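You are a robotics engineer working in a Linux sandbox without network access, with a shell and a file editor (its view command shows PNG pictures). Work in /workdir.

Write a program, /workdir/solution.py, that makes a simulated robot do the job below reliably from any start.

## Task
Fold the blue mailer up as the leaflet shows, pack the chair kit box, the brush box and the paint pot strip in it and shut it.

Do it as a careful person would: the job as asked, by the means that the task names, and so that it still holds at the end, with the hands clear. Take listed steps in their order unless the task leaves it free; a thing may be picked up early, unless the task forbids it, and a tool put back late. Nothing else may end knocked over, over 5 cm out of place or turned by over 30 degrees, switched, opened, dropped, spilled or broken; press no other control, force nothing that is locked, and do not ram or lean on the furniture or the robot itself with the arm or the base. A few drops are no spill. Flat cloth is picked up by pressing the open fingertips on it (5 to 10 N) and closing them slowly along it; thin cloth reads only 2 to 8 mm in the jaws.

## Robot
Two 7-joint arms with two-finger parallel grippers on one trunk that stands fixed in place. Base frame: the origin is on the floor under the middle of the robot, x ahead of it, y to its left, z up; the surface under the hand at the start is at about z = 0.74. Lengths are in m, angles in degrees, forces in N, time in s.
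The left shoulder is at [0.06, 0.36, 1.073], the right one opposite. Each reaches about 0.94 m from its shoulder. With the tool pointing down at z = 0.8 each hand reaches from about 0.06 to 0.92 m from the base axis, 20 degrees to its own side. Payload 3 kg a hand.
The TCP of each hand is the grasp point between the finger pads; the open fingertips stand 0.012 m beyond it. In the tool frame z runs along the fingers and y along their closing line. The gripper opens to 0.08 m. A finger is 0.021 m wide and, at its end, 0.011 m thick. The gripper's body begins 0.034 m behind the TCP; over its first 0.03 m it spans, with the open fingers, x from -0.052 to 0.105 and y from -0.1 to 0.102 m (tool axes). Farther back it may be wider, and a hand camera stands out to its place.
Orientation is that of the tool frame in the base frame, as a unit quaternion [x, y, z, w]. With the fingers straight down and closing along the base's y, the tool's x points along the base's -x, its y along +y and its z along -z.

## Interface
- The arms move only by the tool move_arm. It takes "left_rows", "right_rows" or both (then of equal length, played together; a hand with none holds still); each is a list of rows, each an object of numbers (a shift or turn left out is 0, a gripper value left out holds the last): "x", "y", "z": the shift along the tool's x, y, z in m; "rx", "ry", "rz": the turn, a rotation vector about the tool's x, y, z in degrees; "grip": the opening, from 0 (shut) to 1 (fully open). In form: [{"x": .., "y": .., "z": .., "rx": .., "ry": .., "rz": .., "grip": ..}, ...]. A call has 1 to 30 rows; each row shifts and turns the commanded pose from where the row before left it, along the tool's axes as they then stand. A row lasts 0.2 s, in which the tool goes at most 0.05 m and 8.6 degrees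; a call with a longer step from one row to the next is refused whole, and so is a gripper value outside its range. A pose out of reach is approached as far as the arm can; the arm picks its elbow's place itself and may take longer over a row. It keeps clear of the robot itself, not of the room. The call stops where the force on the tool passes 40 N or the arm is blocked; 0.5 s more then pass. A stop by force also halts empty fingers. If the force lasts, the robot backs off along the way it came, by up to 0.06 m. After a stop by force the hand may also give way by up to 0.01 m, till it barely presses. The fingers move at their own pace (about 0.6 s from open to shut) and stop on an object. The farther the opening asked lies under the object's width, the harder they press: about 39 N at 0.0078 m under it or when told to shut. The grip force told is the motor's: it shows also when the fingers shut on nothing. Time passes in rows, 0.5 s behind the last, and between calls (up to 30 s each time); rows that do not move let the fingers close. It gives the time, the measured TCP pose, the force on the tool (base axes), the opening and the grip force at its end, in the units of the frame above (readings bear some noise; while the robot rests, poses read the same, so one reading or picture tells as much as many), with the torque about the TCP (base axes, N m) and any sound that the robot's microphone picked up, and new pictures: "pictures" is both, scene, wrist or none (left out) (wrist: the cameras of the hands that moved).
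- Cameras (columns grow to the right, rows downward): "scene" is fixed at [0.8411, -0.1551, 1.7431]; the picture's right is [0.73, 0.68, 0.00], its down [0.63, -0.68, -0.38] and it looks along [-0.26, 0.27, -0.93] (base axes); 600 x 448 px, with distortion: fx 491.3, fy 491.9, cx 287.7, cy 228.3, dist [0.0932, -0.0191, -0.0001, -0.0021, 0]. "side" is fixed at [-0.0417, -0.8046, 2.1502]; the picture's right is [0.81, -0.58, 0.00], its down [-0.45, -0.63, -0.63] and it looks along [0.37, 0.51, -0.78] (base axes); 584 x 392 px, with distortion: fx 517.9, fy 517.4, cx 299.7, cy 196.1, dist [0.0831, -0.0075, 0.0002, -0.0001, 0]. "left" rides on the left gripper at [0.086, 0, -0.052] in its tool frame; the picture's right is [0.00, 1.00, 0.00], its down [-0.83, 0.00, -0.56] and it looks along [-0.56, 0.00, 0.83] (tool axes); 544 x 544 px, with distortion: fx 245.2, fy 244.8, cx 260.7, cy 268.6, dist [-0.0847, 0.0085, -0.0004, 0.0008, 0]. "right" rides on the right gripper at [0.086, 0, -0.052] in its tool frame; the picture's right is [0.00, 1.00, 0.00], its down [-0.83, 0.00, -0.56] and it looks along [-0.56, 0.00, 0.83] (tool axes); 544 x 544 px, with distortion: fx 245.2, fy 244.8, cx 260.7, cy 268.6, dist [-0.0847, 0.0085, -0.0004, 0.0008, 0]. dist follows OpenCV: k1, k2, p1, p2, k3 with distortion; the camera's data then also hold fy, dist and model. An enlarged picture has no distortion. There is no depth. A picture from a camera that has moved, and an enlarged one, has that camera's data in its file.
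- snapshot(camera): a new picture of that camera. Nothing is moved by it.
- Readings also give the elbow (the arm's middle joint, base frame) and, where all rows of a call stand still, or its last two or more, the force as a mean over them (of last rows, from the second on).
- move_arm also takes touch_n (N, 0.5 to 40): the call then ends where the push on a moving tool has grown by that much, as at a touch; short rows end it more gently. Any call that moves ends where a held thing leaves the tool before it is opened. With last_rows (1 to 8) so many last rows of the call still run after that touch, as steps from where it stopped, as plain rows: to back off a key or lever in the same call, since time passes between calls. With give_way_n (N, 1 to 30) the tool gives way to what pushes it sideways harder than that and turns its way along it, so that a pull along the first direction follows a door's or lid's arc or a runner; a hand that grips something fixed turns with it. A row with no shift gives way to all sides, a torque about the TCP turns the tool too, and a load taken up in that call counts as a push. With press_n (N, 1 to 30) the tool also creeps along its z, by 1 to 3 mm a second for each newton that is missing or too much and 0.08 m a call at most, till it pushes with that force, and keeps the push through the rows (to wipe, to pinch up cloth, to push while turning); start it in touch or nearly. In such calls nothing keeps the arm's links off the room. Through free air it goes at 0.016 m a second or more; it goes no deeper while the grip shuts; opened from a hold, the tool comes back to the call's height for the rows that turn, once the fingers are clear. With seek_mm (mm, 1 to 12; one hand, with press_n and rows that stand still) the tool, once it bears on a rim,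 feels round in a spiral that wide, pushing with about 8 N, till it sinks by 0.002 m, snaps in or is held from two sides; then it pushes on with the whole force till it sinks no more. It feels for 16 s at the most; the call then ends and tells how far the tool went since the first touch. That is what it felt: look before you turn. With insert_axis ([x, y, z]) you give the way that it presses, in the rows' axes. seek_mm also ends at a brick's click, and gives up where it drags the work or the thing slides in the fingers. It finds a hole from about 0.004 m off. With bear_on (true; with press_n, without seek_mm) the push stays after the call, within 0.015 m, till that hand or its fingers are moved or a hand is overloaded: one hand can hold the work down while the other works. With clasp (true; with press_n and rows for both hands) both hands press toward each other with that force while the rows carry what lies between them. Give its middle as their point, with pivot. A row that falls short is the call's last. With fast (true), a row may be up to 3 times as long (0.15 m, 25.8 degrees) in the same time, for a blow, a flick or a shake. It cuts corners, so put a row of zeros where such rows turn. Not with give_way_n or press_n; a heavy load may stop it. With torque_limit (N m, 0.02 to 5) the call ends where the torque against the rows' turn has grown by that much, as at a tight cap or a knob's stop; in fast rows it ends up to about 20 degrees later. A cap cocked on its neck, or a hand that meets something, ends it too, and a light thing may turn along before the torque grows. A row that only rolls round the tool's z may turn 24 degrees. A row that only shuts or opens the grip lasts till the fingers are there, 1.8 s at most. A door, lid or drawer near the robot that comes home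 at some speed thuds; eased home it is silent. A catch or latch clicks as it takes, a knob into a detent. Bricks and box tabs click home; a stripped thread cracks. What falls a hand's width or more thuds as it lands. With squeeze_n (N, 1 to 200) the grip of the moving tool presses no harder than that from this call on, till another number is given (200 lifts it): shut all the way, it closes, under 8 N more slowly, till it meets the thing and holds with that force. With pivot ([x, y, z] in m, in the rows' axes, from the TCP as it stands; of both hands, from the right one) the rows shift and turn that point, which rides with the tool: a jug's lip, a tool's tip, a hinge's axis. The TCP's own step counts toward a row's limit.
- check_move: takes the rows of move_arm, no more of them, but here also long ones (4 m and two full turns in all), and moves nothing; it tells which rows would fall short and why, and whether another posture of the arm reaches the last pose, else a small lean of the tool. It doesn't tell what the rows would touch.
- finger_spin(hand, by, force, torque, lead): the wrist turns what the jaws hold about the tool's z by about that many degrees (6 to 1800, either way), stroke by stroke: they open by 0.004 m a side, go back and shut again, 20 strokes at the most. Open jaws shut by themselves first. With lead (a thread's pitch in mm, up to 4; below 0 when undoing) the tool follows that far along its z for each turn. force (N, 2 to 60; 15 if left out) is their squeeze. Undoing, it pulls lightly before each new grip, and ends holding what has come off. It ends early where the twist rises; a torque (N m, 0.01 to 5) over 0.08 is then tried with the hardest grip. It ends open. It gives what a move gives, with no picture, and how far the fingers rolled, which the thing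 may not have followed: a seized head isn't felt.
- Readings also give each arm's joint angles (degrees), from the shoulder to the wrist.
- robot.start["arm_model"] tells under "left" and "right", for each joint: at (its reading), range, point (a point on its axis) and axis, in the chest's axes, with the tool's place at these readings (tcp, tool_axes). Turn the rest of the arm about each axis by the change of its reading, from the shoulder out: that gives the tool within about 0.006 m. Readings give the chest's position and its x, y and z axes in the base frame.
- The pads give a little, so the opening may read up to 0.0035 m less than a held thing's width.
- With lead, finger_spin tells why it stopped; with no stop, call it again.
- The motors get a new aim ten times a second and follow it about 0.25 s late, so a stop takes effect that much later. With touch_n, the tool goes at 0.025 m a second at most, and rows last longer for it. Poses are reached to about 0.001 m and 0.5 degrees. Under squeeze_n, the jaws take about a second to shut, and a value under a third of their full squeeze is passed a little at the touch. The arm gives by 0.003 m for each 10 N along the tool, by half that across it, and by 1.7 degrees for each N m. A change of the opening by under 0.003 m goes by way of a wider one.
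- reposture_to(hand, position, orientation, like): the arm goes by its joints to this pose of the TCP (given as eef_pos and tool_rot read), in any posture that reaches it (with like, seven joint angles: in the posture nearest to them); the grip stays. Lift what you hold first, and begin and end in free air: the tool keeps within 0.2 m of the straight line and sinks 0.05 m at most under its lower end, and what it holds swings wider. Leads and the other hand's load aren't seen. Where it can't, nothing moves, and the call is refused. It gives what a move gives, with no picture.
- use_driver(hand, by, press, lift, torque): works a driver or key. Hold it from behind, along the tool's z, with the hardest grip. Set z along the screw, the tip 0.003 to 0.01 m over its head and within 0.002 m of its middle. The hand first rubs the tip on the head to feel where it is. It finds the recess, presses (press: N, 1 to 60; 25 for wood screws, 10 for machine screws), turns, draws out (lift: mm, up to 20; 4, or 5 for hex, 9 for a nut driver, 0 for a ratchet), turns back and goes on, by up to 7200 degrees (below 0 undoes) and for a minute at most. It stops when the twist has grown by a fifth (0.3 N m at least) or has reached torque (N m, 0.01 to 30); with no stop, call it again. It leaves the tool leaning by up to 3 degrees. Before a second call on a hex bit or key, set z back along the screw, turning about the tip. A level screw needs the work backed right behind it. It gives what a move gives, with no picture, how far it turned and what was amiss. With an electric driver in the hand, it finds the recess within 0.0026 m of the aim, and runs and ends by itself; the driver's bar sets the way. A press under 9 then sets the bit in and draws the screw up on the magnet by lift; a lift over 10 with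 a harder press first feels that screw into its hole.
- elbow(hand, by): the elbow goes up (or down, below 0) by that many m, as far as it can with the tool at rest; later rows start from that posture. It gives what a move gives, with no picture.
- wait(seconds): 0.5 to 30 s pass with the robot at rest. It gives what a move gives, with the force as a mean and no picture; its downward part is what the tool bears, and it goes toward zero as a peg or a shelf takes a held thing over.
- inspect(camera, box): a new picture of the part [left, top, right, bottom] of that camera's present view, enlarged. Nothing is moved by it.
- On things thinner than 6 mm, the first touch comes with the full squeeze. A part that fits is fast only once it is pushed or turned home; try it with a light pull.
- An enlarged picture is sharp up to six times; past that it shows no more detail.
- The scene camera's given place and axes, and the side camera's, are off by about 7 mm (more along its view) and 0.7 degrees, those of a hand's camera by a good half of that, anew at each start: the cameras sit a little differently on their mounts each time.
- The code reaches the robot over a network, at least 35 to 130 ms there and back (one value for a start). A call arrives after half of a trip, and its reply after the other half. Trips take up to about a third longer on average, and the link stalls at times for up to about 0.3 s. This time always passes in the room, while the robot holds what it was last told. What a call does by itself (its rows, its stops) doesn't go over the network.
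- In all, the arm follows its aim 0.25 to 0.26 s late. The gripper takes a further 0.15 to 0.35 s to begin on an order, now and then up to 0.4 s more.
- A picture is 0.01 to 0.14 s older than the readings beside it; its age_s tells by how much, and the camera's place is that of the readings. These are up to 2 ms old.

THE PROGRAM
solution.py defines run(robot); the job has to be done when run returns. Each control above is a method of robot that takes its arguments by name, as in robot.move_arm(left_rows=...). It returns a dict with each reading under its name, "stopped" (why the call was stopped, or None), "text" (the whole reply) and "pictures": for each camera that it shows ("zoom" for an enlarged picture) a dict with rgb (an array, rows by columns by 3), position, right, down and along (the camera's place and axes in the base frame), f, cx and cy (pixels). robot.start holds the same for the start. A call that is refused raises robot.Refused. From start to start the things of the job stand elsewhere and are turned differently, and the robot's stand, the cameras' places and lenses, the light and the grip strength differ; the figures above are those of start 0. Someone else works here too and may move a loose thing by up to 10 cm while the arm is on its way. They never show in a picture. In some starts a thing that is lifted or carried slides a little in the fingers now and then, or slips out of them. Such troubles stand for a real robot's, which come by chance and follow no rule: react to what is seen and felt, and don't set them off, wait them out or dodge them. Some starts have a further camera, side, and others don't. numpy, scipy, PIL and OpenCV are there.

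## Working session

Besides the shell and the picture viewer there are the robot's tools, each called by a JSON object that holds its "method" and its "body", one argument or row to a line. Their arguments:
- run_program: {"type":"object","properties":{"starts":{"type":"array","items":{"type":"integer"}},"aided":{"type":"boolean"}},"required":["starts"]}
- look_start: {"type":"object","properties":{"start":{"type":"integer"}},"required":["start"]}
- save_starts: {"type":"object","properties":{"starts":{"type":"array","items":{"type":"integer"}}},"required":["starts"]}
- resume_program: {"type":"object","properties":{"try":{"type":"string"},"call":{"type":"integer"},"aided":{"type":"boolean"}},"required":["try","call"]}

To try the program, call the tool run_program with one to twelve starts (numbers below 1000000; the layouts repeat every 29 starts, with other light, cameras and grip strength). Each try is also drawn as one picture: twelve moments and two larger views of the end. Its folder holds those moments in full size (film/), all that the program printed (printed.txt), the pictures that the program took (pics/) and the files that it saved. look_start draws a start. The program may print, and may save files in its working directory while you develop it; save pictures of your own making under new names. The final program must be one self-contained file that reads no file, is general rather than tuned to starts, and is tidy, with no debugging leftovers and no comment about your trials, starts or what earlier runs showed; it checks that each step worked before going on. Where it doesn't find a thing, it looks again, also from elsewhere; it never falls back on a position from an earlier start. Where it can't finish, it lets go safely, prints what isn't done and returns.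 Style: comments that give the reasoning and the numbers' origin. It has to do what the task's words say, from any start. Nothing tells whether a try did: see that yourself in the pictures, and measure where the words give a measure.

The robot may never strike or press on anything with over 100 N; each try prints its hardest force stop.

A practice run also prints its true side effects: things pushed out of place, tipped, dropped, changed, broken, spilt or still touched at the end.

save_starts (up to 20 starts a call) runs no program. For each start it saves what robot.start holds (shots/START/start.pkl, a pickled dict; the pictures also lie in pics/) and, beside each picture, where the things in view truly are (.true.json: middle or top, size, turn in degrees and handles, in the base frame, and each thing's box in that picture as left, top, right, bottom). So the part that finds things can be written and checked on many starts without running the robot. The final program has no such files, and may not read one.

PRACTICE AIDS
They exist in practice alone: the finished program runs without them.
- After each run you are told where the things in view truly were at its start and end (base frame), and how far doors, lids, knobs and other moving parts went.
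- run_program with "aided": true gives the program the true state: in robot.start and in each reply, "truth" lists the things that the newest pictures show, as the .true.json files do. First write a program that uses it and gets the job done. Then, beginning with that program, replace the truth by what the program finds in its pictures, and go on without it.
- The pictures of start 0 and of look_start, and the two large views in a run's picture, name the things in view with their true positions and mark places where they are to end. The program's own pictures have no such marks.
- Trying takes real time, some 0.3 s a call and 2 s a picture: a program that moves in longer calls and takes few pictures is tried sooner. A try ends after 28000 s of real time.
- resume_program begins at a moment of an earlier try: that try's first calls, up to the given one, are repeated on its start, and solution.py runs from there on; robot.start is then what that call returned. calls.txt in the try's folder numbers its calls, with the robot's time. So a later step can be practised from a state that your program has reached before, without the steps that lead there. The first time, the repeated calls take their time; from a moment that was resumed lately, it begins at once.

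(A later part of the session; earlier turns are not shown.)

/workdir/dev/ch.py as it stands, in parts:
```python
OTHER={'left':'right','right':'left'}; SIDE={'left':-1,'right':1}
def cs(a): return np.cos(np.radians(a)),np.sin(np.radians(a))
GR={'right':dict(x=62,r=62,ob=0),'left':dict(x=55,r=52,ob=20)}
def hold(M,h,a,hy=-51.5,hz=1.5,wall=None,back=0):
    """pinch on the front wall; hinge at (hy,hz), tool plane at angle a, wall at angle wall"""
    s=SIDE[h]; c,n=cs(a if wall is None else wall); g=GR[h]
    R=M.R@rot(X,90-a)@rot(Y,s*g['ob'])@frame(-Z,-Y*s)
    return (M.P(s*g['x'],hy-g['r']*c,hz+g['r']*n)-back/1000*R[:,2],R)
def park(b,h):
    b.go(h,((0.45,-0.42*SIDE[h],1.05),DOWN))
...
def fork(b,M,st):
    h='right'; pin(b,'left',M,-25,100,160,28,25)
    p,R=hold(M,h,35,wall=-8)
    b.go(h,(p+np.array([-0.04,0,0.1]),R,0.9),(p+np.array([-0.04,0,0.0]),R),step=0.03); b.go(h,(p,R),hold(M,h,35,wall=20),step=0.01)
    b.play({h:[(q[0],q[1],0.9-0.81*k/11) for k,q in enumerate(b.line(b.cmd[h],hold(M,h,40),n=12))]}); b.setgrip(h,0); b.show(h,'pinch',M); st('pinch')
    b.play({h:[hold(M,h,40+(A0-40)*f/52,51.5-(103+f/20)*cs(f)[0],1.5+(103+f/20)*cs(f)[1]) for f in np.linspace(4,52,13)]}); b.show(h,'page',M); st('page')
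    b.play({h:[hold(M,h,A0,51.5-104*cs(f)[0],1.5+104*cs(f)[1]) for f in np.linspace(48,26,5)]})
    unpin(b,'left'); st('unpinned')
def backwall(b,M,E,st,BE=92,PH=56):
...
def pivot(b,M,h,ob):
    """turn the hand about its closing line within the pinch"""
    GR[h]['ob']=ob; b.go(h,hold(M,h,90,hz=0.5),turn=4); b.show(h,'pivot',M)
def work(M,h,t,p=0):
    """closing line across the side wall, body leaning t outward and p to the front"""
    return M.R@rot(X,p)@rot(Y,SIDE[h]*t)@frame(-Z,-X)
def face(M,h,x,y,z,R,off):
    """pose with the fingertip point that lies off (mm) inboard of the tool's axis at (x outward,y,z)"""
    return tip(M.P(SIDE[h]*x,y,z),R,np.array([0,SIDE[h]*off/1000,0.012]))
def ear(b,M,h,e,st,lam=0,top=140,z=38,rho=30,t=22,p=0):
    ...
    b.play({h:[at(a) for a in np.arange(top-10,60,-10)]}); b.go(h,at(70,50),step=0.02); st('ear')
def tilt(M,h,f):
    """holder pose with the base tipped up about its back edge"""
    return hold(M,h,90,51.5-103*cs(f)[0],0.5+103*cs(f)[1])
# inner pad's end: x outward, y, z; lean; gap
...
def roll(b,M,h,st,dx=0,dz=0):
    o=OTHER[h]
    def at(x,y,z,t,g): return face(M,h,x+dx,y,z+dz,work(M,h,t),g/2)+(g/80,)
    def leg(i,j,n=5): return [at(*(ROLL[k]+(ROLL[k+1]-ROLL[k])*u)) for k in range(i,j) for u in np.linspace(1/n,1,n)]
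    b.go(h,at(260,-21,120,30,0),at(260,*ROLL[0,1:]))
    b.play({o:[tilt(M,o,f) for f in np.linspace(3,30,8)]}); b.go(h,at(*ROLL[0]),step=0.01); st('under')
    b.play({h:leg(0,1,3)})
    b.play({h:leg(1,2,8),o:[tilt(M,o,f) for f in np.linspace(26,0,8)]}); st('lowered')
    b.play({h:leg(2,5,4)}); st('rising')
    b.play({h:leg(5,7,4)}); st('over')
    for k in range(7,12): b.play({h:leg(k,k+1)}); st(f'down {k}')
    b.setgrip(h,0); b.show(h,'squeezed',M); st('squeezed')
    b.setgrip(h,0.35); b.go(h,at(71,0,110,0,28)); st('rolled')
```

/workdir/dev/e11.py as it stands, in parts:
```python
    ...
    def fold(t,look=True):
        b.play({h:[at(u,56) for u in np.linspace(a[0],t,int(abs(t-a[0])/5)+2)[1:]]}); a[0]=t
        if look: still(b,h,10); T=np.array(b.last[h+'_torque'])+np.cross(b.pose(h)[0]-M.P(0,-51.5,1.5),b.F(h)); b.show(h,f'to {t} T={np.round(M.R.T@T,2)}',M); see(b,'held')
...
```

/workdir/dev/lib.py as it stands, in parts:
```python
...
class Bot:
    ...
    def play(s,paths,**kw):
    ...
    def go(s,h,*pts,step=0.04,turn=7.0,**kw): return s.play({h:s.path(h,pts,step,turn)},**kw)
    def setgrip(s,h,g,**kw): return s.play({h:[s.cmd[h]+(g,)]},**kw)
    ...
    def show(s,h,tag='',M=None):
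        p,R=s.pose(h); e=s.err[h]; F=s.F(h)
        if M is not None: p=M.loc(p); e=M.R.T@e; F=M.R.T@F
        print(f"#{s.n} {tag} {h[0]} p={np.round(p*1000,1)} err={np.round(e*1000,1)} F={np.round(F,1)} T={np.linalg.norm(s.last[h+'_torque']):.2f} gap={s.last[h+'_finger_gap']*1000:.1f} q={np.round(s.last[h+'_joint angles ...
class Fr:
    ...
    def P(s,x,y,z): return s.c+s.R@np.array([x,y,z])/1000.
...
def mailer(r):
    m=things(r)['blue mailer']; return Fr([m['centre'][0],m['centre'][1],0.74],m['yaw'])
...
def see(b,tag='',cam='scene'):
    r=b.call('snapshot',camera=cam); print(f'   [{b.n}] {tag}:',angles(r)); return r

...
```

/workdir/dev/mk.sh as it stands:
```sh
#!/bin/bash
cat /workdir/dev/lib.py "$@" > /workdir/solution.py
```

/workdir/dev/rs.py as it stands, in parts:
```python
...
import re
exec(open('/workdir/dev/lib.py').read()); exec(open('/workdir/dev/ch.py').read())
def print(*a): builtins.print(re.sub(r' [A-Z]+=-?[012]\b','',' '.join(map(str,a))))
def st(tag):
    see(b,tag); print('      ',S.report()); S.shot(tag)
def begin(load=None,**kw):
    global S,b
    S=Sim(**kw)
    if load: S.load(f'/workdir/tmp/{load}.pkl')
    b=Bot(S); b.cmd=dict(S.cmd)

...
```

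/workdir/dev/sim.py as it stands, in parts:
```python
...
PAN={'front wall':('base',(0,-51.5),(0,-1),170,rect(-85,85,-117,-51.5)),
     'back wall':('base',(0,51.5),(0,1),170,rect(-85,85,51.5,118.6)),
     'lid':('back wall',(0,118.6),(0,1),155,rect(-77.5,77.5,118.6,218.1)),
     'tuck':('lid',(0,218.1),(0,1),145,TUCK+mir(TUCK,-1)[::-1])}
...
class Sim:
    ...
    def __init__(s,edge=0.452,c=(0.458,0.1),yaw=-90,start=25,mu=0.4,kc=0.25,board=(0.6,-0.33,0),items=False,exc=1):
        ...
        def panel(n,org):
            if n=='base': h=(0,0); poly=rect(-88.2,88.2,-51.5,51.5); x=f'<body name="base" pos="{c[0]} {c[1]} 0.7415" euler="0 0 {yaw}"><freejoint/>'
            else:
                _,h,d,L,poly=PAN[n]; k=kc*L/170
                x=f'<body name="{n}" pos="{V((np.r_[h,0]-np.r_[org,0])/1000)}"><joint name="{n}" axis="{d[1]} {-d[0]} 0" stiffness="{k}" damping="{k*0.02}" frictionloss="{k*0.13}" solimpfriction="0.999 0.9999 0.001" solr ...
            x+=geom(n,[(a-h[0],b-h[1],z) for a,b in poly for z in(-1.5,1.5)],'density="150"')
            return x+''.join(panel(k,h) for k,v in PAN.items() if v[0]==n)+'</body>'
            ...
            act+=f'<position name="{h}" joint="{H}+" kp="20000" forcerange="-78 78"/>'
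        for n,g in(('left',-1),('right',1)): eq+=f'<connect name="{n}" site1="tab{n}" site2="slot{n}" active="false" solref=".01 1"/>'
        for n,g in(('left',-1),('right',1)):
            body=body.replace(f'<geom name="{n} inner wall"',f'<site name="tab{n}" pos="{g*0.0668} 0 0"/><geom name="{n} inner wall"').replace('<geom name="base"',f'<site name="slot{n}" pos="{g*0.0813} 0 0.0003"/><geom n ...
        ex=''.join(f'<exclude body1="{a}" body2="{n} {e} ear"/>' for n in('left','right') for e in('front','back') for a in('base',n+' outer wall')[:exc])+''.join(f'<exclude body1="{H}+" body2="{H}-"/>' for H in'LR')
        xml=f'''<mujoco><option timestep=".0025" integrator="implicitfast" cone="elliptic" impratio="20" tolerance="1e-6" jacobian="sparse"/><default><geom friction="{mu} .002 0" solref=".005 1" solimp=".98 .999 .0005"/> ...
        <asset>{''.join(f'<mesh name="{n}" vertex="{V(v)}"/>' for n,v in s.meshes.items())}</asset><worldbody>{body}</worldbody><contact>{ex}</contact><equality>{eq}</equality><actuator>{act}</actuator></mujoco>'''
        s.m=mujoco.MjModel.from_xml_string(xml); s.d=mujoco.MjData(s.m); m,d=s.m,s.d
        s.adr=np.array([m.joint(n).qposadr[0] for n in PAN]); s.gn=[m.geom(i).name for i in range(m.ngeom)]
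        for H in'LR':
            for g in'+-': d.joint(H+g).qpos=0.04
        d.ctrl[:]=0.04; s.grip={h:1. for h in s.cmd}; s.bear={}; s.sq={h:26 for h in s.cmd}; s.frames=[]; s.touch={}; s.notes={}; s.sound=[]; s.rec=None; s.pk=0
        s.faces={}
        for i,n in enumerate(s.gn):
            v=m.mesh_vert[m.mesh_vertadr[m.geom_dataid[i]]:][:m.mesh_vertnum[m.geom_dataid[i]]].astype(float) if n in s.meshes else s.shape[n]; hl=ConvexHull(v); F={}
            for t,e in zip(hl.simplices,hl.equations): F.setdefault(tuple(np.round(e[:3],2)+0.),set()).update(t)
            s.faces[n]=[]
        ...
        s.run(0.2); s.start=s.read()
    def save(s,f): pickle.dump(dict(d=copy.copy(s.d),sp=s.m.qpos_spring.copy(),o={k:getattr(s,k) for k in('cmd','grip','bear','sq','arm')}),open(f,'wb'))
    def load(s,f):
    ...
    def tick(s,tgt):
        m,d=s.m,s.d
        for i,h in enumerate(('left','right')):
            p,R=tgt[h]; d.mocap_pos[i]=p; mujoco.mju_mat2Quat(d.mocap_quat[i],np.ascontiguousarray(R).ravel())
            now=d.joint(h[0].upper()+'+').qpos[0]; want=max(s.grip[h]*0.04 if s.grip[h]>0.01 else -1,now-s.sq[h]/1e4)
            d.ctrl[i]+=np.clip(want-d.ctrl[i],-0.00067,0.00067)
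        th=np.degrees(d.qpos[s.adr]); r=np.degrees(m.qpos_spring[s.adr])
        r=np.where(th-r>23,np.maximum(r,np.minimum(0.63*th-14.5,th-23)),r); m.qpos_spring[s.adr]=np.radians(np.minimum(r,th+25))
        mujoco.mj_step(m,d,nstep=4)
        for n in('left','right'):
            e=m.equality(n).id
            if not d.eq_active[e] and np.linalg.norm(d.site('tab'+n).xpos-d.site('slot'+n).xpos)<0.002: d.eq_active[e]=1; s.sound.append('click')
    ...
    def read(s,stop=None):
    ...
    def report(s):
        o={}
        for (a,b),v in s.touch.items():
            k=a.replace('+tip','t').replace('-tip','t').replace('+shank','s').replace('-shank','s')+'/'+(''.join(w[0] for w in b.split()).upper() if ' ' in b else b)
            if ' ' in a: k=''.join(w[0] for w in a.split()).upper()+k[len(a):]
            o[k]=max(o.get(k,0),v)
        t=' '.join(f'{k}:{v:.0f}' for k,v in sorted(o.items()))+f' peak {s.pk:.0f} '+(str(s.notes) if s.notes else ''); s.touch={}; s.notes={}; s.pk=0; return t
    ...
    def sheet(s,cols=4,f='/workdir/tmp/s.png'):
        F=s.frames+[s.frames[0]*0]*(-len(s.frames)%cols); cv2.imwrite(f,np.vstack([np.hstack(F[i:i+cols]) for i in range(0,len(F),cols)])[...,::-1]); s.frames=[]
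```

```bash
cd /workdir; python3 - <<'E'
s=open('dev/sim.py').read()
s=s.replace('frictionloss="{k*0.13}"','frictionloss="{k*0.03}"').replace('density="150"','density="240"').replace('kc=0.25','kc=0.19')
s=s.replace("m.qpos_spring[s.adr]=np.radians(np.minimum(r,th+25))","m.qpos_spring[s.adr]=np.radians(np.where(r-th>23,np.minimum(r,np.maximum(0.63*th+14.5,th+23)),r))")
open('dev/sim.py','w').write(s)
s=open('dev/ch.py').read()
s=s.replace("""    return hold(M,h,90,51.5-103*cs(f)[0],0.5+103*cs(f)[1])""","""    return hold(M,h,62+f,51.5-103*cs(f)[0],0.5+103*cs(f)[1])""")
s=s.replace("""    b.play({o:[tilt(M,o,f) for f in np.linspace(3,30,8)]})""","""    b.play({o:[hold(M,o,90,51.5-103*cs(f)[0],0.5+103*cs(f)[1]) for f in np.linspace(3,30,8)]})""")
s=s.replace("""    b.play({h:leg(5,7,4)}); st('over')
""","""    b.play({h:leg(5,7,4)}); st('over')
    b.play({o:[hold(M,o,a,hz=0.5) for a in np.linspace(66,91,6)]}); st('upright')
""")
open('dev/ch.py','w').write(s)
E
python3 dev/rs.py <<E | tail -n +22
begin(c=(0.452+0.0615,0.07))
park(b,'left'); M=mailer(S.read())
fork(b,M,lambda t:0); M=backwall(b,M,0.452,lambda t:see(b,t)); S.report(); pivot(b,M,'right',30); st('pivot'); print(GR); S.save('/workdir/tmp/s1.pkl')
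ear(b,M,'left',1,st,lam=20); ear(b,M,'left',-1,st); S.save('/workdir/tmp/s2.pkl'); S.frames=[]; S.views=((-172,10),); S.size=(330,240);roll(b,M,'left',st); S.save('/workdir/tmp/s3.pkl'); S.sheet(4)
E
```

```text
#40 seat r p=[ 62.  -51.6  56.9] err=[  0.   -0.  -10.7] F=[ 0.2 -0.8  4. ].12 gap=2.8 q=[18, 32, 21, 123, -23, 29, -33]
   [41] down: BW=70 FW=90 L=-42 | [0.5373, 0.0698, 0.7415] yaw -90.0 tilt 0
#42 pivot r p=[ 62.2 -51.5  56.3] err=[ 0.2 -0.   0.4] F=[ 0.5 -0.   1.4].32 gap=2.8 q=[-12, 43, 44, 133, -9, 2, -60]
   [43] pivot: BW=70 FW=90 L=-42 | [0.5374, 0.0715, 0.7444] yaw -90.2 tilt 2
       RBE/ROW:4 Rt/FW:26 peak 5 {'low right': 38}
{'right': {'x': 62, 'r': np.float64(55.43448632183762), 'ob': 30}, 'left': {'x': 55, 'r': 52, 'ob': 20}}
#46 ear l p=[-83.2  38.6  45.1] err=[-0.3 -0.2  0.1] F=[-2.8 -0.7  0.8].02 gap=-0.0 q=[0, 32, 20, 127, 34, 20, -15]
   [47] ear held: BW=64 FW=89 LBE=128 L=-42 | [0.5381, 0.0685, 0.7424] yaw -90.9 tilt 1
       Lbody/LLW:0 Lcyl/LLW:1 Ls/LBE:5 Lt/LBE:7 RBE/ROW:4 Rt/FW:27 peak 6 {'low right': 38, 'low left': 38, 'armgap': 60}
   [50] ear: BW=69 FW=89 LBE=67 L=-42 | [0.5376, 0.0695, 0.7423] yaw -90.3 tilt 1
       Lt/LBE:3 Rt/FW:26 peak 3 {'armgap': 63, 'low left': 38, 'low right': 38}
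#53 ear l p=[-83.4 -24.7  45.2] err=[-0.6  0.2  0.2] F=[-3.3  1.6  0. ].03 gap=-0.0 q=[0, 26, 24, 137, 45, 14, -23]
   [54] ear held: BW=69 FW=89 LBE=67 LFE=137 L=-42 | [0.537, 0.0692, 0.7424] yaw -90.0 tilt 1
       Lt/LFE:4 Rt/FW:27 peak 4 {'low right': 38, 'low left': 38, 'armgap': 59}
   [57] ear: BW=70 FW=89 LBE=67 LFE=73 L=-42 | [0.537, 0.07, 0.7422] yaw -89.9 tilt 1
       Lt/LFE:3 Rt/FW:27 peak 3 {'armgap': 63, 'low left': 38, 'low right': 38}
   [61] under: BW=68 FW=60 LBE=67 LFE=73 L=-42 | [0.5437, 0.07, 0.7681] yaw -89.8 tilt 31
       Rt/FW:26 peak 2 {'low right': 38, 'low left': 13}
   [64] lowered: BW=69 FW=61 LBE=67 LFE=73 LIW=11 LOW=18 LWT=12 L=-42 | [0.5361, 0.0694, 0.7422] yaw -90.4 tilt 1
       Ls/LIW:5 Lt/LIW:1 Rt/FW:27 peak 6 {'low left': 17, 'lim right j6': -33, 'low right': 19, 'REACH right': 40}
   [66] rising: BW=67 FW=61 LBE=79 LFE=77 LIW=21 LOW=67 LWT=26 L=-42 | [0.536, 0.0694, 0.7422] yaw -90.3 tilt 1
       LBE/LOW:1 Lt/LIW:1 Rt/FW:26 peak 1 {'REACH right': 40, 'lim right j6': -33, 'low right': 19}
   [68] over: BW=67 FW=61 LBE=84 LFE=83 LIW=35 LOW=77 LWT=48 L=-42 | [0.5361, 0.0694, 0.7421] yaw -90.3 tilt 1
       LBE/LOW:1 LFE/LOW:0 Lt/LIW:1 Lt/LOW:1 Rt/FW:26 peak 2 {'REACH right': 39, 'lim right j6': -33, 'low right': 19}
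   [70] upright: BW=67 FW=90 LBE=84 LFE=89 LIW=35 LOW=77 LWT=48 L=-42 | [0.537, 0.0698, 0.7422] yaw -89.9 tilt 1
       LBE/LOW:1 LFE/LOW:1 Lt/LIW:1 Lt/LOW:1 Rt/FW:27 peak 2 {'lim right j6': -32, 'low right': 32}
   [72] down 7: BW=67 FW=90 LBE=88 LFE=89 LIW=44 LOW=86 LWT=55 L=-42 | [0.5371, 0.0699, 0.7422] yaw -89.9 tilt 1
       LBE/LOW:1 LFE/LOW:1 Lt/LIW:2 Lt/LOW:2 Rt/FW:26 peak 3 {'low right': 38}
   [74] down 8: BW=67 FW=90 LBE=88 LFE=89 LIW=57 LOW=86 LWT=69 L=-42 | [0.5371, 0.0699, 0.7422] yaw -89.9 tilt 1
       LBE/LOW:1 LFE/LOW:1 Lt/LIW:2 Lt/LOW:3 Rt/FW:26 peak 3 {'armgap': 52, 'low right': 38}
   [76] down 9: BW=67 FW=90 LBE=88 LFE=90 LIW=76 LOW=87 LWT=72 L=-42 | [0.5372, 0.0702, 0.7422] yaw -89.9 tilt 1
       LBE/LIW:4 LBE/LOW:2 LFE/LOW:1 Lt/LIW:3 Lt/LOW:3 Rt/FW:26 peak 3 {'armgap': 38, 'low right': 38}
   [78] down 10: BW=67 FW=90 LBE=89 LFE=90 LIW=87 LOW=88 LWT=78 L=-42 | [0.5372, 0.0704, 0.7422] yaw -89.8 tilt 1
       LBE/LIW:4 LBE/LOW:2 LFE/LIW:2 LFE/LOW:1 Lt/LIW:3 Rt/FW:26 peak 3 {'armgap': 35, 'low right': 38}
   [80] down 11: BW=67 FW=90 LBE=89 LFE=90 LIW=95 LOW=89 LWT=83 L=-42 | [0.5371, 0.0702, 0.7423] yaw -89.9 tilt 1
       LBE/LIW:1 LBE/LOW:1 LBE/LWT:1 LFE/LIW:3 LFE/LOW:1 Lt/LIW:3 Lt/LOW:2 Rt/FW:26 peak 3 {'armgap': 34, 'low right': 38}
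   sound: click
#81 squeezed l p=[-85.4   0.1  45.6] err=[-0.4  0.  -0. ] F=[-1.2  0.5  0.5].04 gap=9.3 q=[25, 26, -1, 132, 1, 21, 22]
   [82] squeezed: BW=67 FW=90 LBE=89 LFE=90 LIW=97 LOW=89 LWT=84 L=-42 | [0.5371, 0.0699, 0.7423] yaw -89.9 tilt 1
       LBE/LIW:1 LBE/LOW:1 LBE/LWT:2 LFE/LIW:3 LFE/LOW:1 Lt/LIW:26 Lt/LOW:27 Rt/FW:26 peak 2 {'armgap': 34, 'low right': 38}
   [85] rolled: BW=67 FW=90 LBE=89 LFE=90 LIW=94 LOW=89 LWT=85 L=-42 | [0.5372, 0.07, 0.7424] yaw -89.9 tilt 1
       LBE/LOW:1 LBE/LWT:3 LFE/LIW:2 LFE/LOW:1 Rt/FW:26 peak 2 {'armgap': 34, 'low right': 38}
```

```bash
cd /workdir; python3 - <<'E'
s=open('dev/ch.py').read()
s=s.replace("hold(M,h,62+f,","hold(M,h,80+f/3,").replace("np.linspace(66,91,6)","np.linspace(84,91,3)").replace("top=140","top=170")
open('dev/ch.py','w').write(s)
E
cat > dev/e15.py <<'E'
def run(robot):
    b=Bot(robot); E=0.452
    def st(tag): see(b,tag,'side')
    GR['right'].update(r=59.8,ob=30); M=Fr([0.538,0.070,0.74],-90)
    ear(b,M,'left',1,st,lam=25); ear(b,M,'left',-1,st)
    roll(b,M,'left',st)
    see(b,'end','left')
E
dev/mk.sh dev/ch.py dev/e15.py; sed -n 58,62p runs/031*/calls.txt | cut -c1-100
```

```text
58 98.9 s move_arm
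59 99.0 s snapshot
60 99.1 s snapshot
61 101.9 s move_arm
62 103.7 s move_arm
```

{"method": "resume_program", "body": {
  "try": "031_start25",
  "call": 60,
  "aided": true
}}

```text
start 25: the program ran to its end; ended at 150 s after 43 calls; force stops 0; side effects: mailer front is still touched; picture: runs/032_start25/film.png
truly, at the start (base frame, m): blue mailer middle [0.596, 0.073, 0.741], turned -99.0 degrees; chair kit box middle [0.525, -0.408, 0.76], turned -6.0 degrees; blue mailer inside top [0.6, 0.073, 0.743], turned -99.0 degrees; brush box middle [0.534, -0.324, 0.76], turned -6.0 degrees; paint pot strip middle [0.542, -0.249, 0.76], turned -6.0 degrees; blue mailer left back ear middle [0.694, 0.167, 0.741], turned to 0.0 degrees (shut 90.0, open 0.0); blue mailer left outer wall middle [0.614, 0.194, 0.741], turned to -0.0 degrees (shut 90.0, open 0.0); blue mailer back wall middle [0.68, 0.061, 0.741], turned to -0.0 degrees (shut 90.0, open 0.0); blue mailer left wall top middle [0.619, 0.231, 0.741], turned to -0.0 degrees (shut 90.0, open 0.0); blue mailer left front ear middle [0.529, 0.192, 0.741], turned to -0.0 degrees (shut 90.0, open 0.0); blue mailer left inner wall middle [0.625, 0.266, 0.741], turned to -0.0 degrees (shut 90.0, open 0.0); blue mailer left lid wing middle [0.777, 0.149, 0.741], turned to 0.0 degrees (shut 90.0, open 0.0); blue mailer front wall middle [0.512, 0.086, 0.741], turned to 0.0 degrees (shut 90.0, open 0.0); blue mailer lid middle [0.762, 0.048, 0.741], turned to -0.0 degrees (shut 90.0, open 0.0); blue mailer right back ear middle [0.662, -0.045, 0.741], turned to 0.0 degrees (shut 90.0, open 0.0); blue mailer right outer wall middle [0.578, -0.047, 0.741], turned to -0.0 degrees (shut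 90.0, open 0.0)
truly, at the end (base frame, m): blue mailer middle [0.538, 0.068, 0.743], turned -90.0 degrees; chair kit box middle [0.525, -0.408, 0.76], turned -6.0 degrees; blue mailer inside top [0.542, 0.068, 0.745], turned -90.0 degrees; brush box middle [0.534, -0.324, 0.76], turned -6.0 degrees; paint pot strip middle [0.542, -0.249, 0.76], turned -6.0 degrees; blue mailer right front ear middle [0.487, -0.04, 0.777], turned to 0.1 degrees (shut 90.0, open 0.0); blue mailer front wall middle [0.487, 0.068, 0.779], turned to 88.2 degrees (shut 90.0, open 0.0); blue mailer left front ear middle [0.51, 0.154, 0.777], turned to 86.2 degrees (shut 90.0, open 0.0); blue mailer left inner wall middle [0.54, 0.217, 0.791], turned to 7.8 degrees (shut 90.0, open 0.0); blue mailer left back ear middle [0.589, 0.157, 0.78], turned to 77.9 degrees (shut 90.0, open 0.0); blue mailer right outer wall middle [0.538, -0.054, 0.744], turned to 0.4 degrees (shut 90.0, open 0.0); blue mailer left outer wall middle [0.539, 0.189, 0.748], turned to 7.4 degrees (shut 90.0, open 0.0); blue mailer right wall top middle [0.538, -0.091, 0.744], turned to 1.0 degrees (shut 90.0, open 0.0); blue mailer left wall top middle [0.539, 0.222, 0.756], turned to 84.0 degrees (shut 90.0, open 0.0); blue mailer right back ear middle [0.607, -0.04, 0.768], turned to 0.7 degrees (shut 90.0, open 0.0); blue mailer back wall middle [0.608, 0.067, 0.77], turned to 58.5 degrees (shut 90.0, open 0.0)
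truly, parts that move: blue mailer left back ear turns from 90 (shut) to 0 (open) degrees: 0 at the start, -6.3 to 152.1 on the way, 77.9 at the end; blue mailer left outer wall turns from 90 (shut) to 0 (open) degrees: -0 at the start, -6.1 to 18.6 on the way, 7.4 at the end; blue mailer back wall turns from 90 (shut) to 0 (open) degrees: -0 at the start, -0 to 140.7 on the way, 58.5 at the end; blue mailer left wall top turns from 90 (shut) to 0 (open) degrees: -0 at the start, -0 to 142.7 on the way, 84 at the end; blue mailer left front ear turns from 90 (shut) to 0 (open) degrees: -0 at the start, -0 to 168.7 on the way, 86.2 at the end; blue mailer left inner wall turns from 90 (shut) to 0 (open) degrees: -0 at the start, -0 to 19.7 on the way, 7.8 at the end; blue mailer left lid wing turns from 90 (shut) to 0 (open) degrees: 0 at the start, -3.3 to 1.2 on the way, 0.2 at the end; blue mailer front wall turns from 90 (shut) to 0 (open) degrees: 0 at the start, -0.1 to 89.4 on the way, 88.2 at the end
```

```bash
cd /workdir; dev/lg
```

```text
/workdir/runs/032_start25
#3 ear l p=[-71.7  51.8  45.9] err=[ 0.5 -0.5  0.9] F=[-1.2 -1.1 -0.3] T=0.05 gap=0.1 q=[15, 32, 6, 122, 44, 25, -20]
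   [4] ear held: BW=50 FW=88 LBE=152 LOW=-2 L=-42 ROW=2 | [0.539, 0.07, 0.747] yaw -91.0 tilt 3
   [7] ear: BW=48 FW=88 LBE=78 LOW=-2 ROW=2 | [0.538, 0.07, 0.745] yaw -90.0 tilt 2
#10 ear l p=[-72.4 -34.2  44.1] err=[-0.2  0.4 -0.9] F=[-0.4  0.9  1.1] T=0.04 gap=0.1 q=[17, 24, 9, 136, 58, 18, -31]
   [11] ear held: BW=48 FW=88 LBE=78 LFE=169 LOW=-2 ROW=2 | [0.537, 0.07, 0.745] yaw -90.0 tilt 2
   [14] ear: BW=48 FW=88 LBE=78 LFE=86 LOW=-2 ROW=2 | [0.537, 0.07, 0.745] yaw -90.0 tilt 2
   [18] under: BW=59 FW=59 LFE=86 RBE=1 ROW=2 | [0.544, 0.068, 0.77] yaw -90.0 tilt 31
   [21] lowered: BW=58 FW=77 LBE=78 LFE=86 LIW=15 LOW=7 LWT=15 RWT=1 | [0.539, 0.067, 0.744] yaw -91.0 tilt 3
   [23] rising: FW=77 LBE=78 LFE=86 LIW=20 LOW=19 LWT=59 RWT=1 | [0.537, 0.067, 0.743] yaw -90.0 tilt 2
   [25] over: BW=58 FW=78 LBE=78 LFE=86 LIW=18 LOW=17 LWT=106 | [0.537, 0.067, 0.743] yaw -90.0 tilt 2
   [27] upright: BW=58 FW=88 LBE=78 LFE=86 LIW=16 LOW=14 LWT=109 RWT=1 | [0.538, 0.067, 0.743] yaw -90.0 tilt 2
   [29] down 7: BW=58 FW=88 LBE=82 LFE=86 LIW=16 LOW=10 LWT=124 RWT=1 | [0.538, 0.067, 0.743] yaw -90.0 tilt 2
   [31] down 8: BW=58 FW=88 LBE=86 LFE=90 LIW=15 LOW=7 LWT=134 RWT=1 | [0.538, 0.067, 0.743] yaw -90.0 tilt 2
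   [33] down 9: BW=58 FW=88 LBE=87 LFE=91 LIW=14 LOW=6 LWT=138 RWT=1 | [0.538, 0.067, 0.743] yaw -90.0 tilt 2
   [35] down 10: BW=58 FW=88 LBE=88 LFE=92 LIW=14 LOW=5 LWT=141 RWT=1 | [0.538, 0.067, 0.743] yaw -90.0 tilt 2
   [37] down 11: BW=58 FW=88 LBE=88 LFE=92 LIW=14 LOW=4 LWT=142 RWT=1 | [0.538, 0.067, 0.743] yaw -90.0 tilt 2
#38 squeezed l p=[-83.5  -0.7  46.5] err=[ 1.2 -0.6  0.2] F=[2.5 0.5 1.4] T=0.07 gap=2.6 q=[43, 28, -17, 132, 21, 23, 8]
   [39] squeezed: BW=58 FW=88 LBE=86 LFE=90 LIW=15 LWT=143 RWT=1 | [0.538, 0.069, 0.743] yaw -90.0 tilt 2
   [42] rolled: BW=58 FW=88 LBE=78 LFE=86 LIW=8 LOW=7 LWT=84 RWT=1 | [0.538, 0.068, 0.743] yaw -90.0 tilt 2
   [43] end: BW=58 FW=88 LBE=78 LFE=86 LIW=8 LOW=7 LWT=84 RWT=1 | [0.538, 0.068, 0.743] yaw -90.0 tilt 2
```

```bash
cd /workdir
python3 - <<'E'
s=open('dev/sim.py').read()
s=s.replace("k=kc*L/170","k=kc*L/170/0.35*(s.weak if 'wall top' in n else s.weak*1.05 if 'inner' in n else 1); s.My[n]=k*0.35")
s=s.replace('frictionloss="{k*0.03}"','frictionloss="{k*0.35*0.1}"').replace('damping="{k*0.02}"','damping="{k*0.01}"').replace('density="240"','density="330"').replace('kc=0.19','kc=0.145,weak=0.5')
s=s.replace("s.kc=kc","s.kc=kc; s.weak=weak; s.My={}; s.e=np.full(len(PAN),20.)")
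i=s.index("        r=np.where(th-r>23"); j=s.index("        mujoco.mj_step(m,d,nstep=4)")
s=s[:i]+"""        s.e=np.maximum(s.e,np.where(th>0,0.5,0.6)*abs(th)+4); m.qpos_spring[s.adr]=np.radians(np.clip(r,th-s.e,th+s.e)); m.jnt_stiffness[s.jid]=s.M/np.radians(s.e)
"""+s[j:]
s=s.replace("s.gn=[m.geom","s.jid=np.array([m.joint(n).id for n in PAN]); s.M=np.array([s.My[n] for n in PAN]); s.gn=[m.geom")
s=s.replace("('cmd','grip','bear','sq','arm')","('cmd','grip','bear','sq','arm','e')")
open('dev/sim.py','w').write(s)
E
python3 dev/rs.py <<E | tail -n +22 | grep -v '^   *[A-Za-z]*/'
begin(c=(0.452+0.0615,0.07))
park(b,'left'); M=mailer(S.read())
fork(b,M,lambda t:0); M=backwall(b,M,0.452,lambda t:see(b,t)); S.report(); pivot(b,M,'right',30); st('pivot'); print(GR); S.save('/workdir/tmp/s1.pkl')
ear(b,M,'left',1,st,lam=25); ear(b,M,'left',-1,st); S.save('/workdir/tmp/s2.pkl')
E
for w in 0.33 0.5 1; do python3 dev/rs.py <<E | grep 'lowered\|rising\|over\|squeezed:'
begin('s2',weak=$w); GR['right'].update(r=56,ob=30); M=Fr([0.537,0.07,0.74],-90)
roll(b,M,'left',st)
E
done
```

```text
#40 seat r p=[ 61.9 -51.6  56.5] err=[ -0.   -0.  -11.2] F=[-0.1 -0.9  2.7].11 gap=2.8 q=[18, 32, 21, 123, -23, 29, -33]
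   [41] down: BW=50 FW=90 L=-36 | [0.5372, 0.07, 0.7415] yaw -89.9 tilt 0
#42 pivot r p=[ 62.2 -51.5  55.9] err=[0.2 0.  0.3] F=[0.7 0.3 1.3].30 gap=2.8 q=[-12, 43, 44, 133, -9, 2, -60]
   [43] pivot: BW=50 FW=90 L=-36 | [0.5375, 0.0717, 0.7446] yaw -90.2 tilt 2
{'right': {'x': 62, 'r': np.float64(55.049010386604756), 'ob': 30}, 'left': {'x': 55, 'r': 52, 'ob': 20}}
#46 ear l p=[-72.2  52.1  44.9] err=[ 0.  -0.2 -0.1] F=[-1.3 -0.5  0.6].01 gap=-0.0 q=[1, 33, 20, 124, 31, 20, -12]
   [47] ear held: BW=36 FW=89 LBE=140 L=-40 | [0.5379, 0.0694, 0.7422] yaw -90.6 tilt 1
   [50] ear: BW=39 FW=89 LBE=73 L=-40 | [0.5375, 0.0701, 0.742] yaw -90.3 tilt 1
#53 ear l p=[-72.4 -34.4  45.1] err=[-0.2  0.3  0. ] F=[-1.   1.7 -0. ].02 gap=-0.0 q=[-1, 26, 26, 139, 45, 13, -21]
   [54] ear held: BW=40 FW=89 LBE=73 LFE=168 L=-40 | [0.5367, 0.0702, 0.7422] yaw -89.8 tilt 1
   [57] ear: BW=40 FW=89 LBE=73 LFE=89 L=-40 | [0.5369, 0.0709, 0.7422] yaw -90.0 tilt 1
   [7] lowered: BW=50 FW=79 LBE=72 LFE=88 LIW=18 LOW=8 LWT=23 L=-35 | [0.5365, 0.0704, 0.7426] yaw -90.1 tilt 1
   [9] rising: BW=51 FW=78 LBE=72 LFE=88 LWT=18 L=-35 | [0.5365, 0.0706, 0.7428] yaw -90.1 tilt 1
   [11] over: BW=51 FW=78 LBE=72 LFE=88 LWT=18 L=-35 | [0.5365, 0.0706, 0.7428] yaw -90.1 tilt 1
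   [25] squeezed: BW=51 FW=89 LBE=72 LFE=90 LWT=18 L=-35 | [0.5373, 0.0706, 0.7427] yaw -89.9 tilt 1
   [7] lowered: BW=50 FW=79 LBE=72 LFE=88 LIW=16 LOW=13 LWT=18 L=-35 | [0.5367, 0.0706, 0.7425] yaw -90.2 tilt 1
   [9] rising: BW=51 FW=79 LBE=72 LFE=88 LWT=18 L=-35 | [0.5368, 0.0708, 0.7424] yaw -90.2 tilt 1
   [11] over: BW=51 FW=79 LBE=72 LFE=88 LWT=18 L=-35 | [0.5368, 0.0708, 0.7424] yaw -90.2 tilt 1
   [25] squeezed: BW=51 FW=90 LBE=72 LFE=90 LWT=18 L=-35 | [0.5373, 0.0708, 0.7423] yaw -89.9 tilt 1
   [7] lowered: BW=51 FW=78 LBE=72 LFE=88 LIW=10 LOW=19 LWT=12 L=-35 | [0.5368, 0.0701, 0.7427] yaw -90.4 tilt 1
   [9] rising: BW=51 FW=78 LBE=83 LFE=88 LIW=8 LOW=80 LWT=10 L=-35 | [0.5369, 0.07, 0.7427] yaw -90.3 tilt 1
   [11] over: BW=51 FW=78 LBE=93 LFE=97 LIW=17 LOW=91 LWT=42 L=-35 | [0.5368, 0.07, 0.7427] yaw -90.3 tilt 1
   [25] squeezed: BW=51 FW=91 LBE=89 LFE=90 LIW=115 LOW=89 LWT=48 L=-36 | [0.5376, 0.0722, 0.7415] yaw -90.0 tilt 0
```

```bash
cd /workdir; python3 - <<'E'
s=open('dev/ch.py').read()
i=s.index('def tilt(')
s=s[:i]+'''def tilt(M,h,f,a=90):
    """holder pose with the base tipped up about its back edge"""
    return hold(M,h,a,51.5-103*cs(f)[0],0.5+103*cs(f)[1])
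def tipped(y,z,f):
    c,s=cs(f); return 51.5-(51.5-y)*c+z*s,(51.5-y)*s+z*c
# outer pad's end: x outward, z; lean; gap
ROLL=np.array([(90,52,45,80),(90,52,45,60),(90,52,35,50),(90,50,25,44),(90,45,15,38),(90,38,7,30),(90,35,2,20),(90,34,0,11)],float)
def roll(b,M,h,st,dx=0,dz=0,F=32):
    o=OTHER[h]
    def at(x,y,z,t=45,g=80): return face(M,h,x+dx,y,z+dz,work(M,h,t),-g/2)+(g/80,)
    def on(x,z,f=F,y=-32): return at(x,*tipped(y,z,f))
    p=on(250,-17); b.go(h,(p[0]+0.1*Z,p[1],1),p)
    b.play({o:[tilt(M,o,f) for f in np.linspace(3,F,8)]}); b.go(h,on(205,-17),step=0.012); st('under')
    b.play({h:[on(158+42*cs(a)[0],6+42*cs(a)[1],y=-32+a/10) for a in np.arange(-10,151,10)]}); st('inner')
    b.go(h,on(165,50),on(195,25),on(190,-16),step=0.02); st('out'); b.go(h,on(144,-16),step=0.01); st('under2')
    def lift(a,f):
        c,s=cs(a); y=-32+max(0,a-20)*32/70
        return on(88+69*c-13,1.5+69*s-14,f,y) if a<45 else on(88.5+51*c+1.5*s,1.5+51*s-1.5*c,f,y)
    b.play({h:[lift(a,f) for a,f in zip(np.linspace(8,50,10),np.linspace(F*.9,0,10))],o:[tilt(M,o,f,90-(F-f)/4) for f in np.linspace(F*.9,0,10)]}); st('lowered')
    b.play({h:[lift(a,0) for a in np.linspace(57,85,5)]}); b.play({o:[hold(M,o,a,hz=0.5) for a in np.linspace(85,91,3)]}); st('upright')
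    for k in range(len(ROLL)-1):
        b.play({h:[at(x,0,z,t,g) for x,z,t,g in [ROLL[k]+(ROLL[k+1]-ROLL[k])*u for u in np.linspace(0.25,1,4)]]})
        if k%2: st(f'down {k}')
    b.setgrip(h,0); b.show(h,'squeezed',M); st('squeezed')
    b.setgrip(h,0.35); b.go(h,at(99,0,110,0,28)); st('rolled')
'''
open('dev/ch.py','w').write(s)
E
sed -i 's/weak=0.5)/weak=0.33)/; s/weak=0.5,/weak=0.33,/; s/density="330"/density="270"/' dev/sim.py
python3 dev/rs.py <<E
begin('s2'); GR['right'].update(r=56,ob=30); M=Fr([0.537,0.07,0.74],-90)
S.views=((-172,10),); S.size=(330,240); S.at=M.P(-70,0,70); roll(b,M,'left',st); S.save('/workdir/tmp/s3.pkl'); S.sheet(4)
E
```

```text
   [4] under: BW=57 FW=57 LBE=72 LFE=88 L=-34 | [0.5444, 0.071, 0.7701] yaw -90.0 tilt 33
       Rt/FW:26 peak 3 {'low right': 37, 'low left': 21}
   [6] inner: BW=57 FW=57 LBE=87 LFE=88 LIW=15 LWT=145 L=-34 | [0.5445, 0.0708, 0.77] yaw -90.1 tilt 33
       LBE/LIW:1 Ls/LIW:0 Lt/LIW:2 Rt/FW:26 peak 2 {'low left': 35}
   [8] out: BW=57 FW=57 LBE=73 LFE=88 LWT=74 L=-33 | [0.5443, 0.0713, 0.7702] yaw -90.0 tilt 33
       Lt/LIW:1 Rt/FW:26 peak 1 {'low left': 22}
   [10] under2: BW=57 FW=56 LBE=73 LFE=90 LIW=7 LWT=99 L=-33 | [0.544, 0.0674, 0.7706] yaw -90.0 tilt 34
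       Lbody/LIW:1 Lt/LFE:18 Rt/FW:26 peak 16 {'low left': 22}
   [12] lowered: BW=54 FW=82 LBE=73 LFE=89 LOW=39 LWT=77 L=-34 | [0.5364, 0.0718, 0.7482] yaw -89.7 tilt 3
       Lbody/LIW:1 Lt/LFE:15 Lt/LOW:3 RBE/ROW:4 RFE/ROW:3 Rt/FW:28 peak 17 {'low left': 29, 'low right': 38}
   [15] upright: BW=54 FW=89 LBE=78 LFE=88 LIW=72 LOW=71 LWT=-3 L=-34 | [0.54, 0.0651, 0.7484] yaw -92.0 tilt 3
       LBE/LOW:1 Lt/LIW:30 Lt/LOW:51 RBE/ROW:4 RFE/ROW:2 Rt/FW:28 peak 21 {'low left': 35, 'low right': 38}
   [18] down 1: BW=54 FW=87 LBE=74 LFE=88 LIW=159 LOW=67 LWT=-75 L=-35 | [0.5404, 0.0627, 0.7464] yaw -92.1 tilt 3
       LBE/LOW:0 Lt/LIW:20 Lt/LOW:33 RBE/ROW:5 RFE/ROW:0 Rt/FW:28 peak 13 {'low right': 38, 'low left': 37}
   [21] down 3: BW=54 FW=86 LBE=77 LFE=88 LIW=149 LOW=70 LWT=-46 L=-35 | [0.5404, 0.0635, 0.7443] yaw -91.9 tilt 3
       LBE/LIW:3 LBE/LOW:0 Ls/LWT:26 Lt/LIW:26 Lt/LOW:32 Rt/FW:28 peak 13 {'low right': 38, 'armgap': 46}
   [24] down 5: BW=54 FW=87 LBE=74 LFE=88 LIW=110 LOW=66 LWT=4 L=-35 | [0.5404, 0.0643, 0.7436] yaw -91.5 tilt 2
       LBE/LIW:33 LBE/LOW:6 Ls/LIW:28 Ls/LWT:26 Lt/LIW:27 Lt/LOW:5 Rt/FW:28 peak 11 {'armgap': 31, 'low right': 38}
#26 squeezed l p=[-84.1  -0.5  47.7] err=[ 0.4 -0.5  1.7] F=[ 1.3 -4.2  5. ].36 gap=57.2 q=[27, 26, -3, 132, 3, 22, 21]
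   [27] squeezed: BW=54 FW=87 LBE=72 LFE=88 LIW=100 LOW=63 LWT=13 L=-34 | [0.5401, 0.0648, 0.7438] yaw -91.2 tilt 3
       LBE/LIW:20 LBE/LOW:9 Ls/LIW:28 Ls/LWT:28 Rt/FW:29 peak 10 {'armgap': 32, 'low right': 38}
   [30] rolled: BW=48 FW=89 LBE=72 LFE=88 LIW=102 LOW=48 LWT=8 L=-34 RWT=16 | [0.5416, 0.0723, 0.7868] yaw -91.7 tilt 18
       LBE/LIW:9 LBE/LOW:4 Ls/LIW:28 Ls/LWT:27 RBE/ROW:20 RFE/ROW:15 Rbody/RFE:8 Rt/FW:31 peak 13 {'armgap': 33, 'low right': 38}
```

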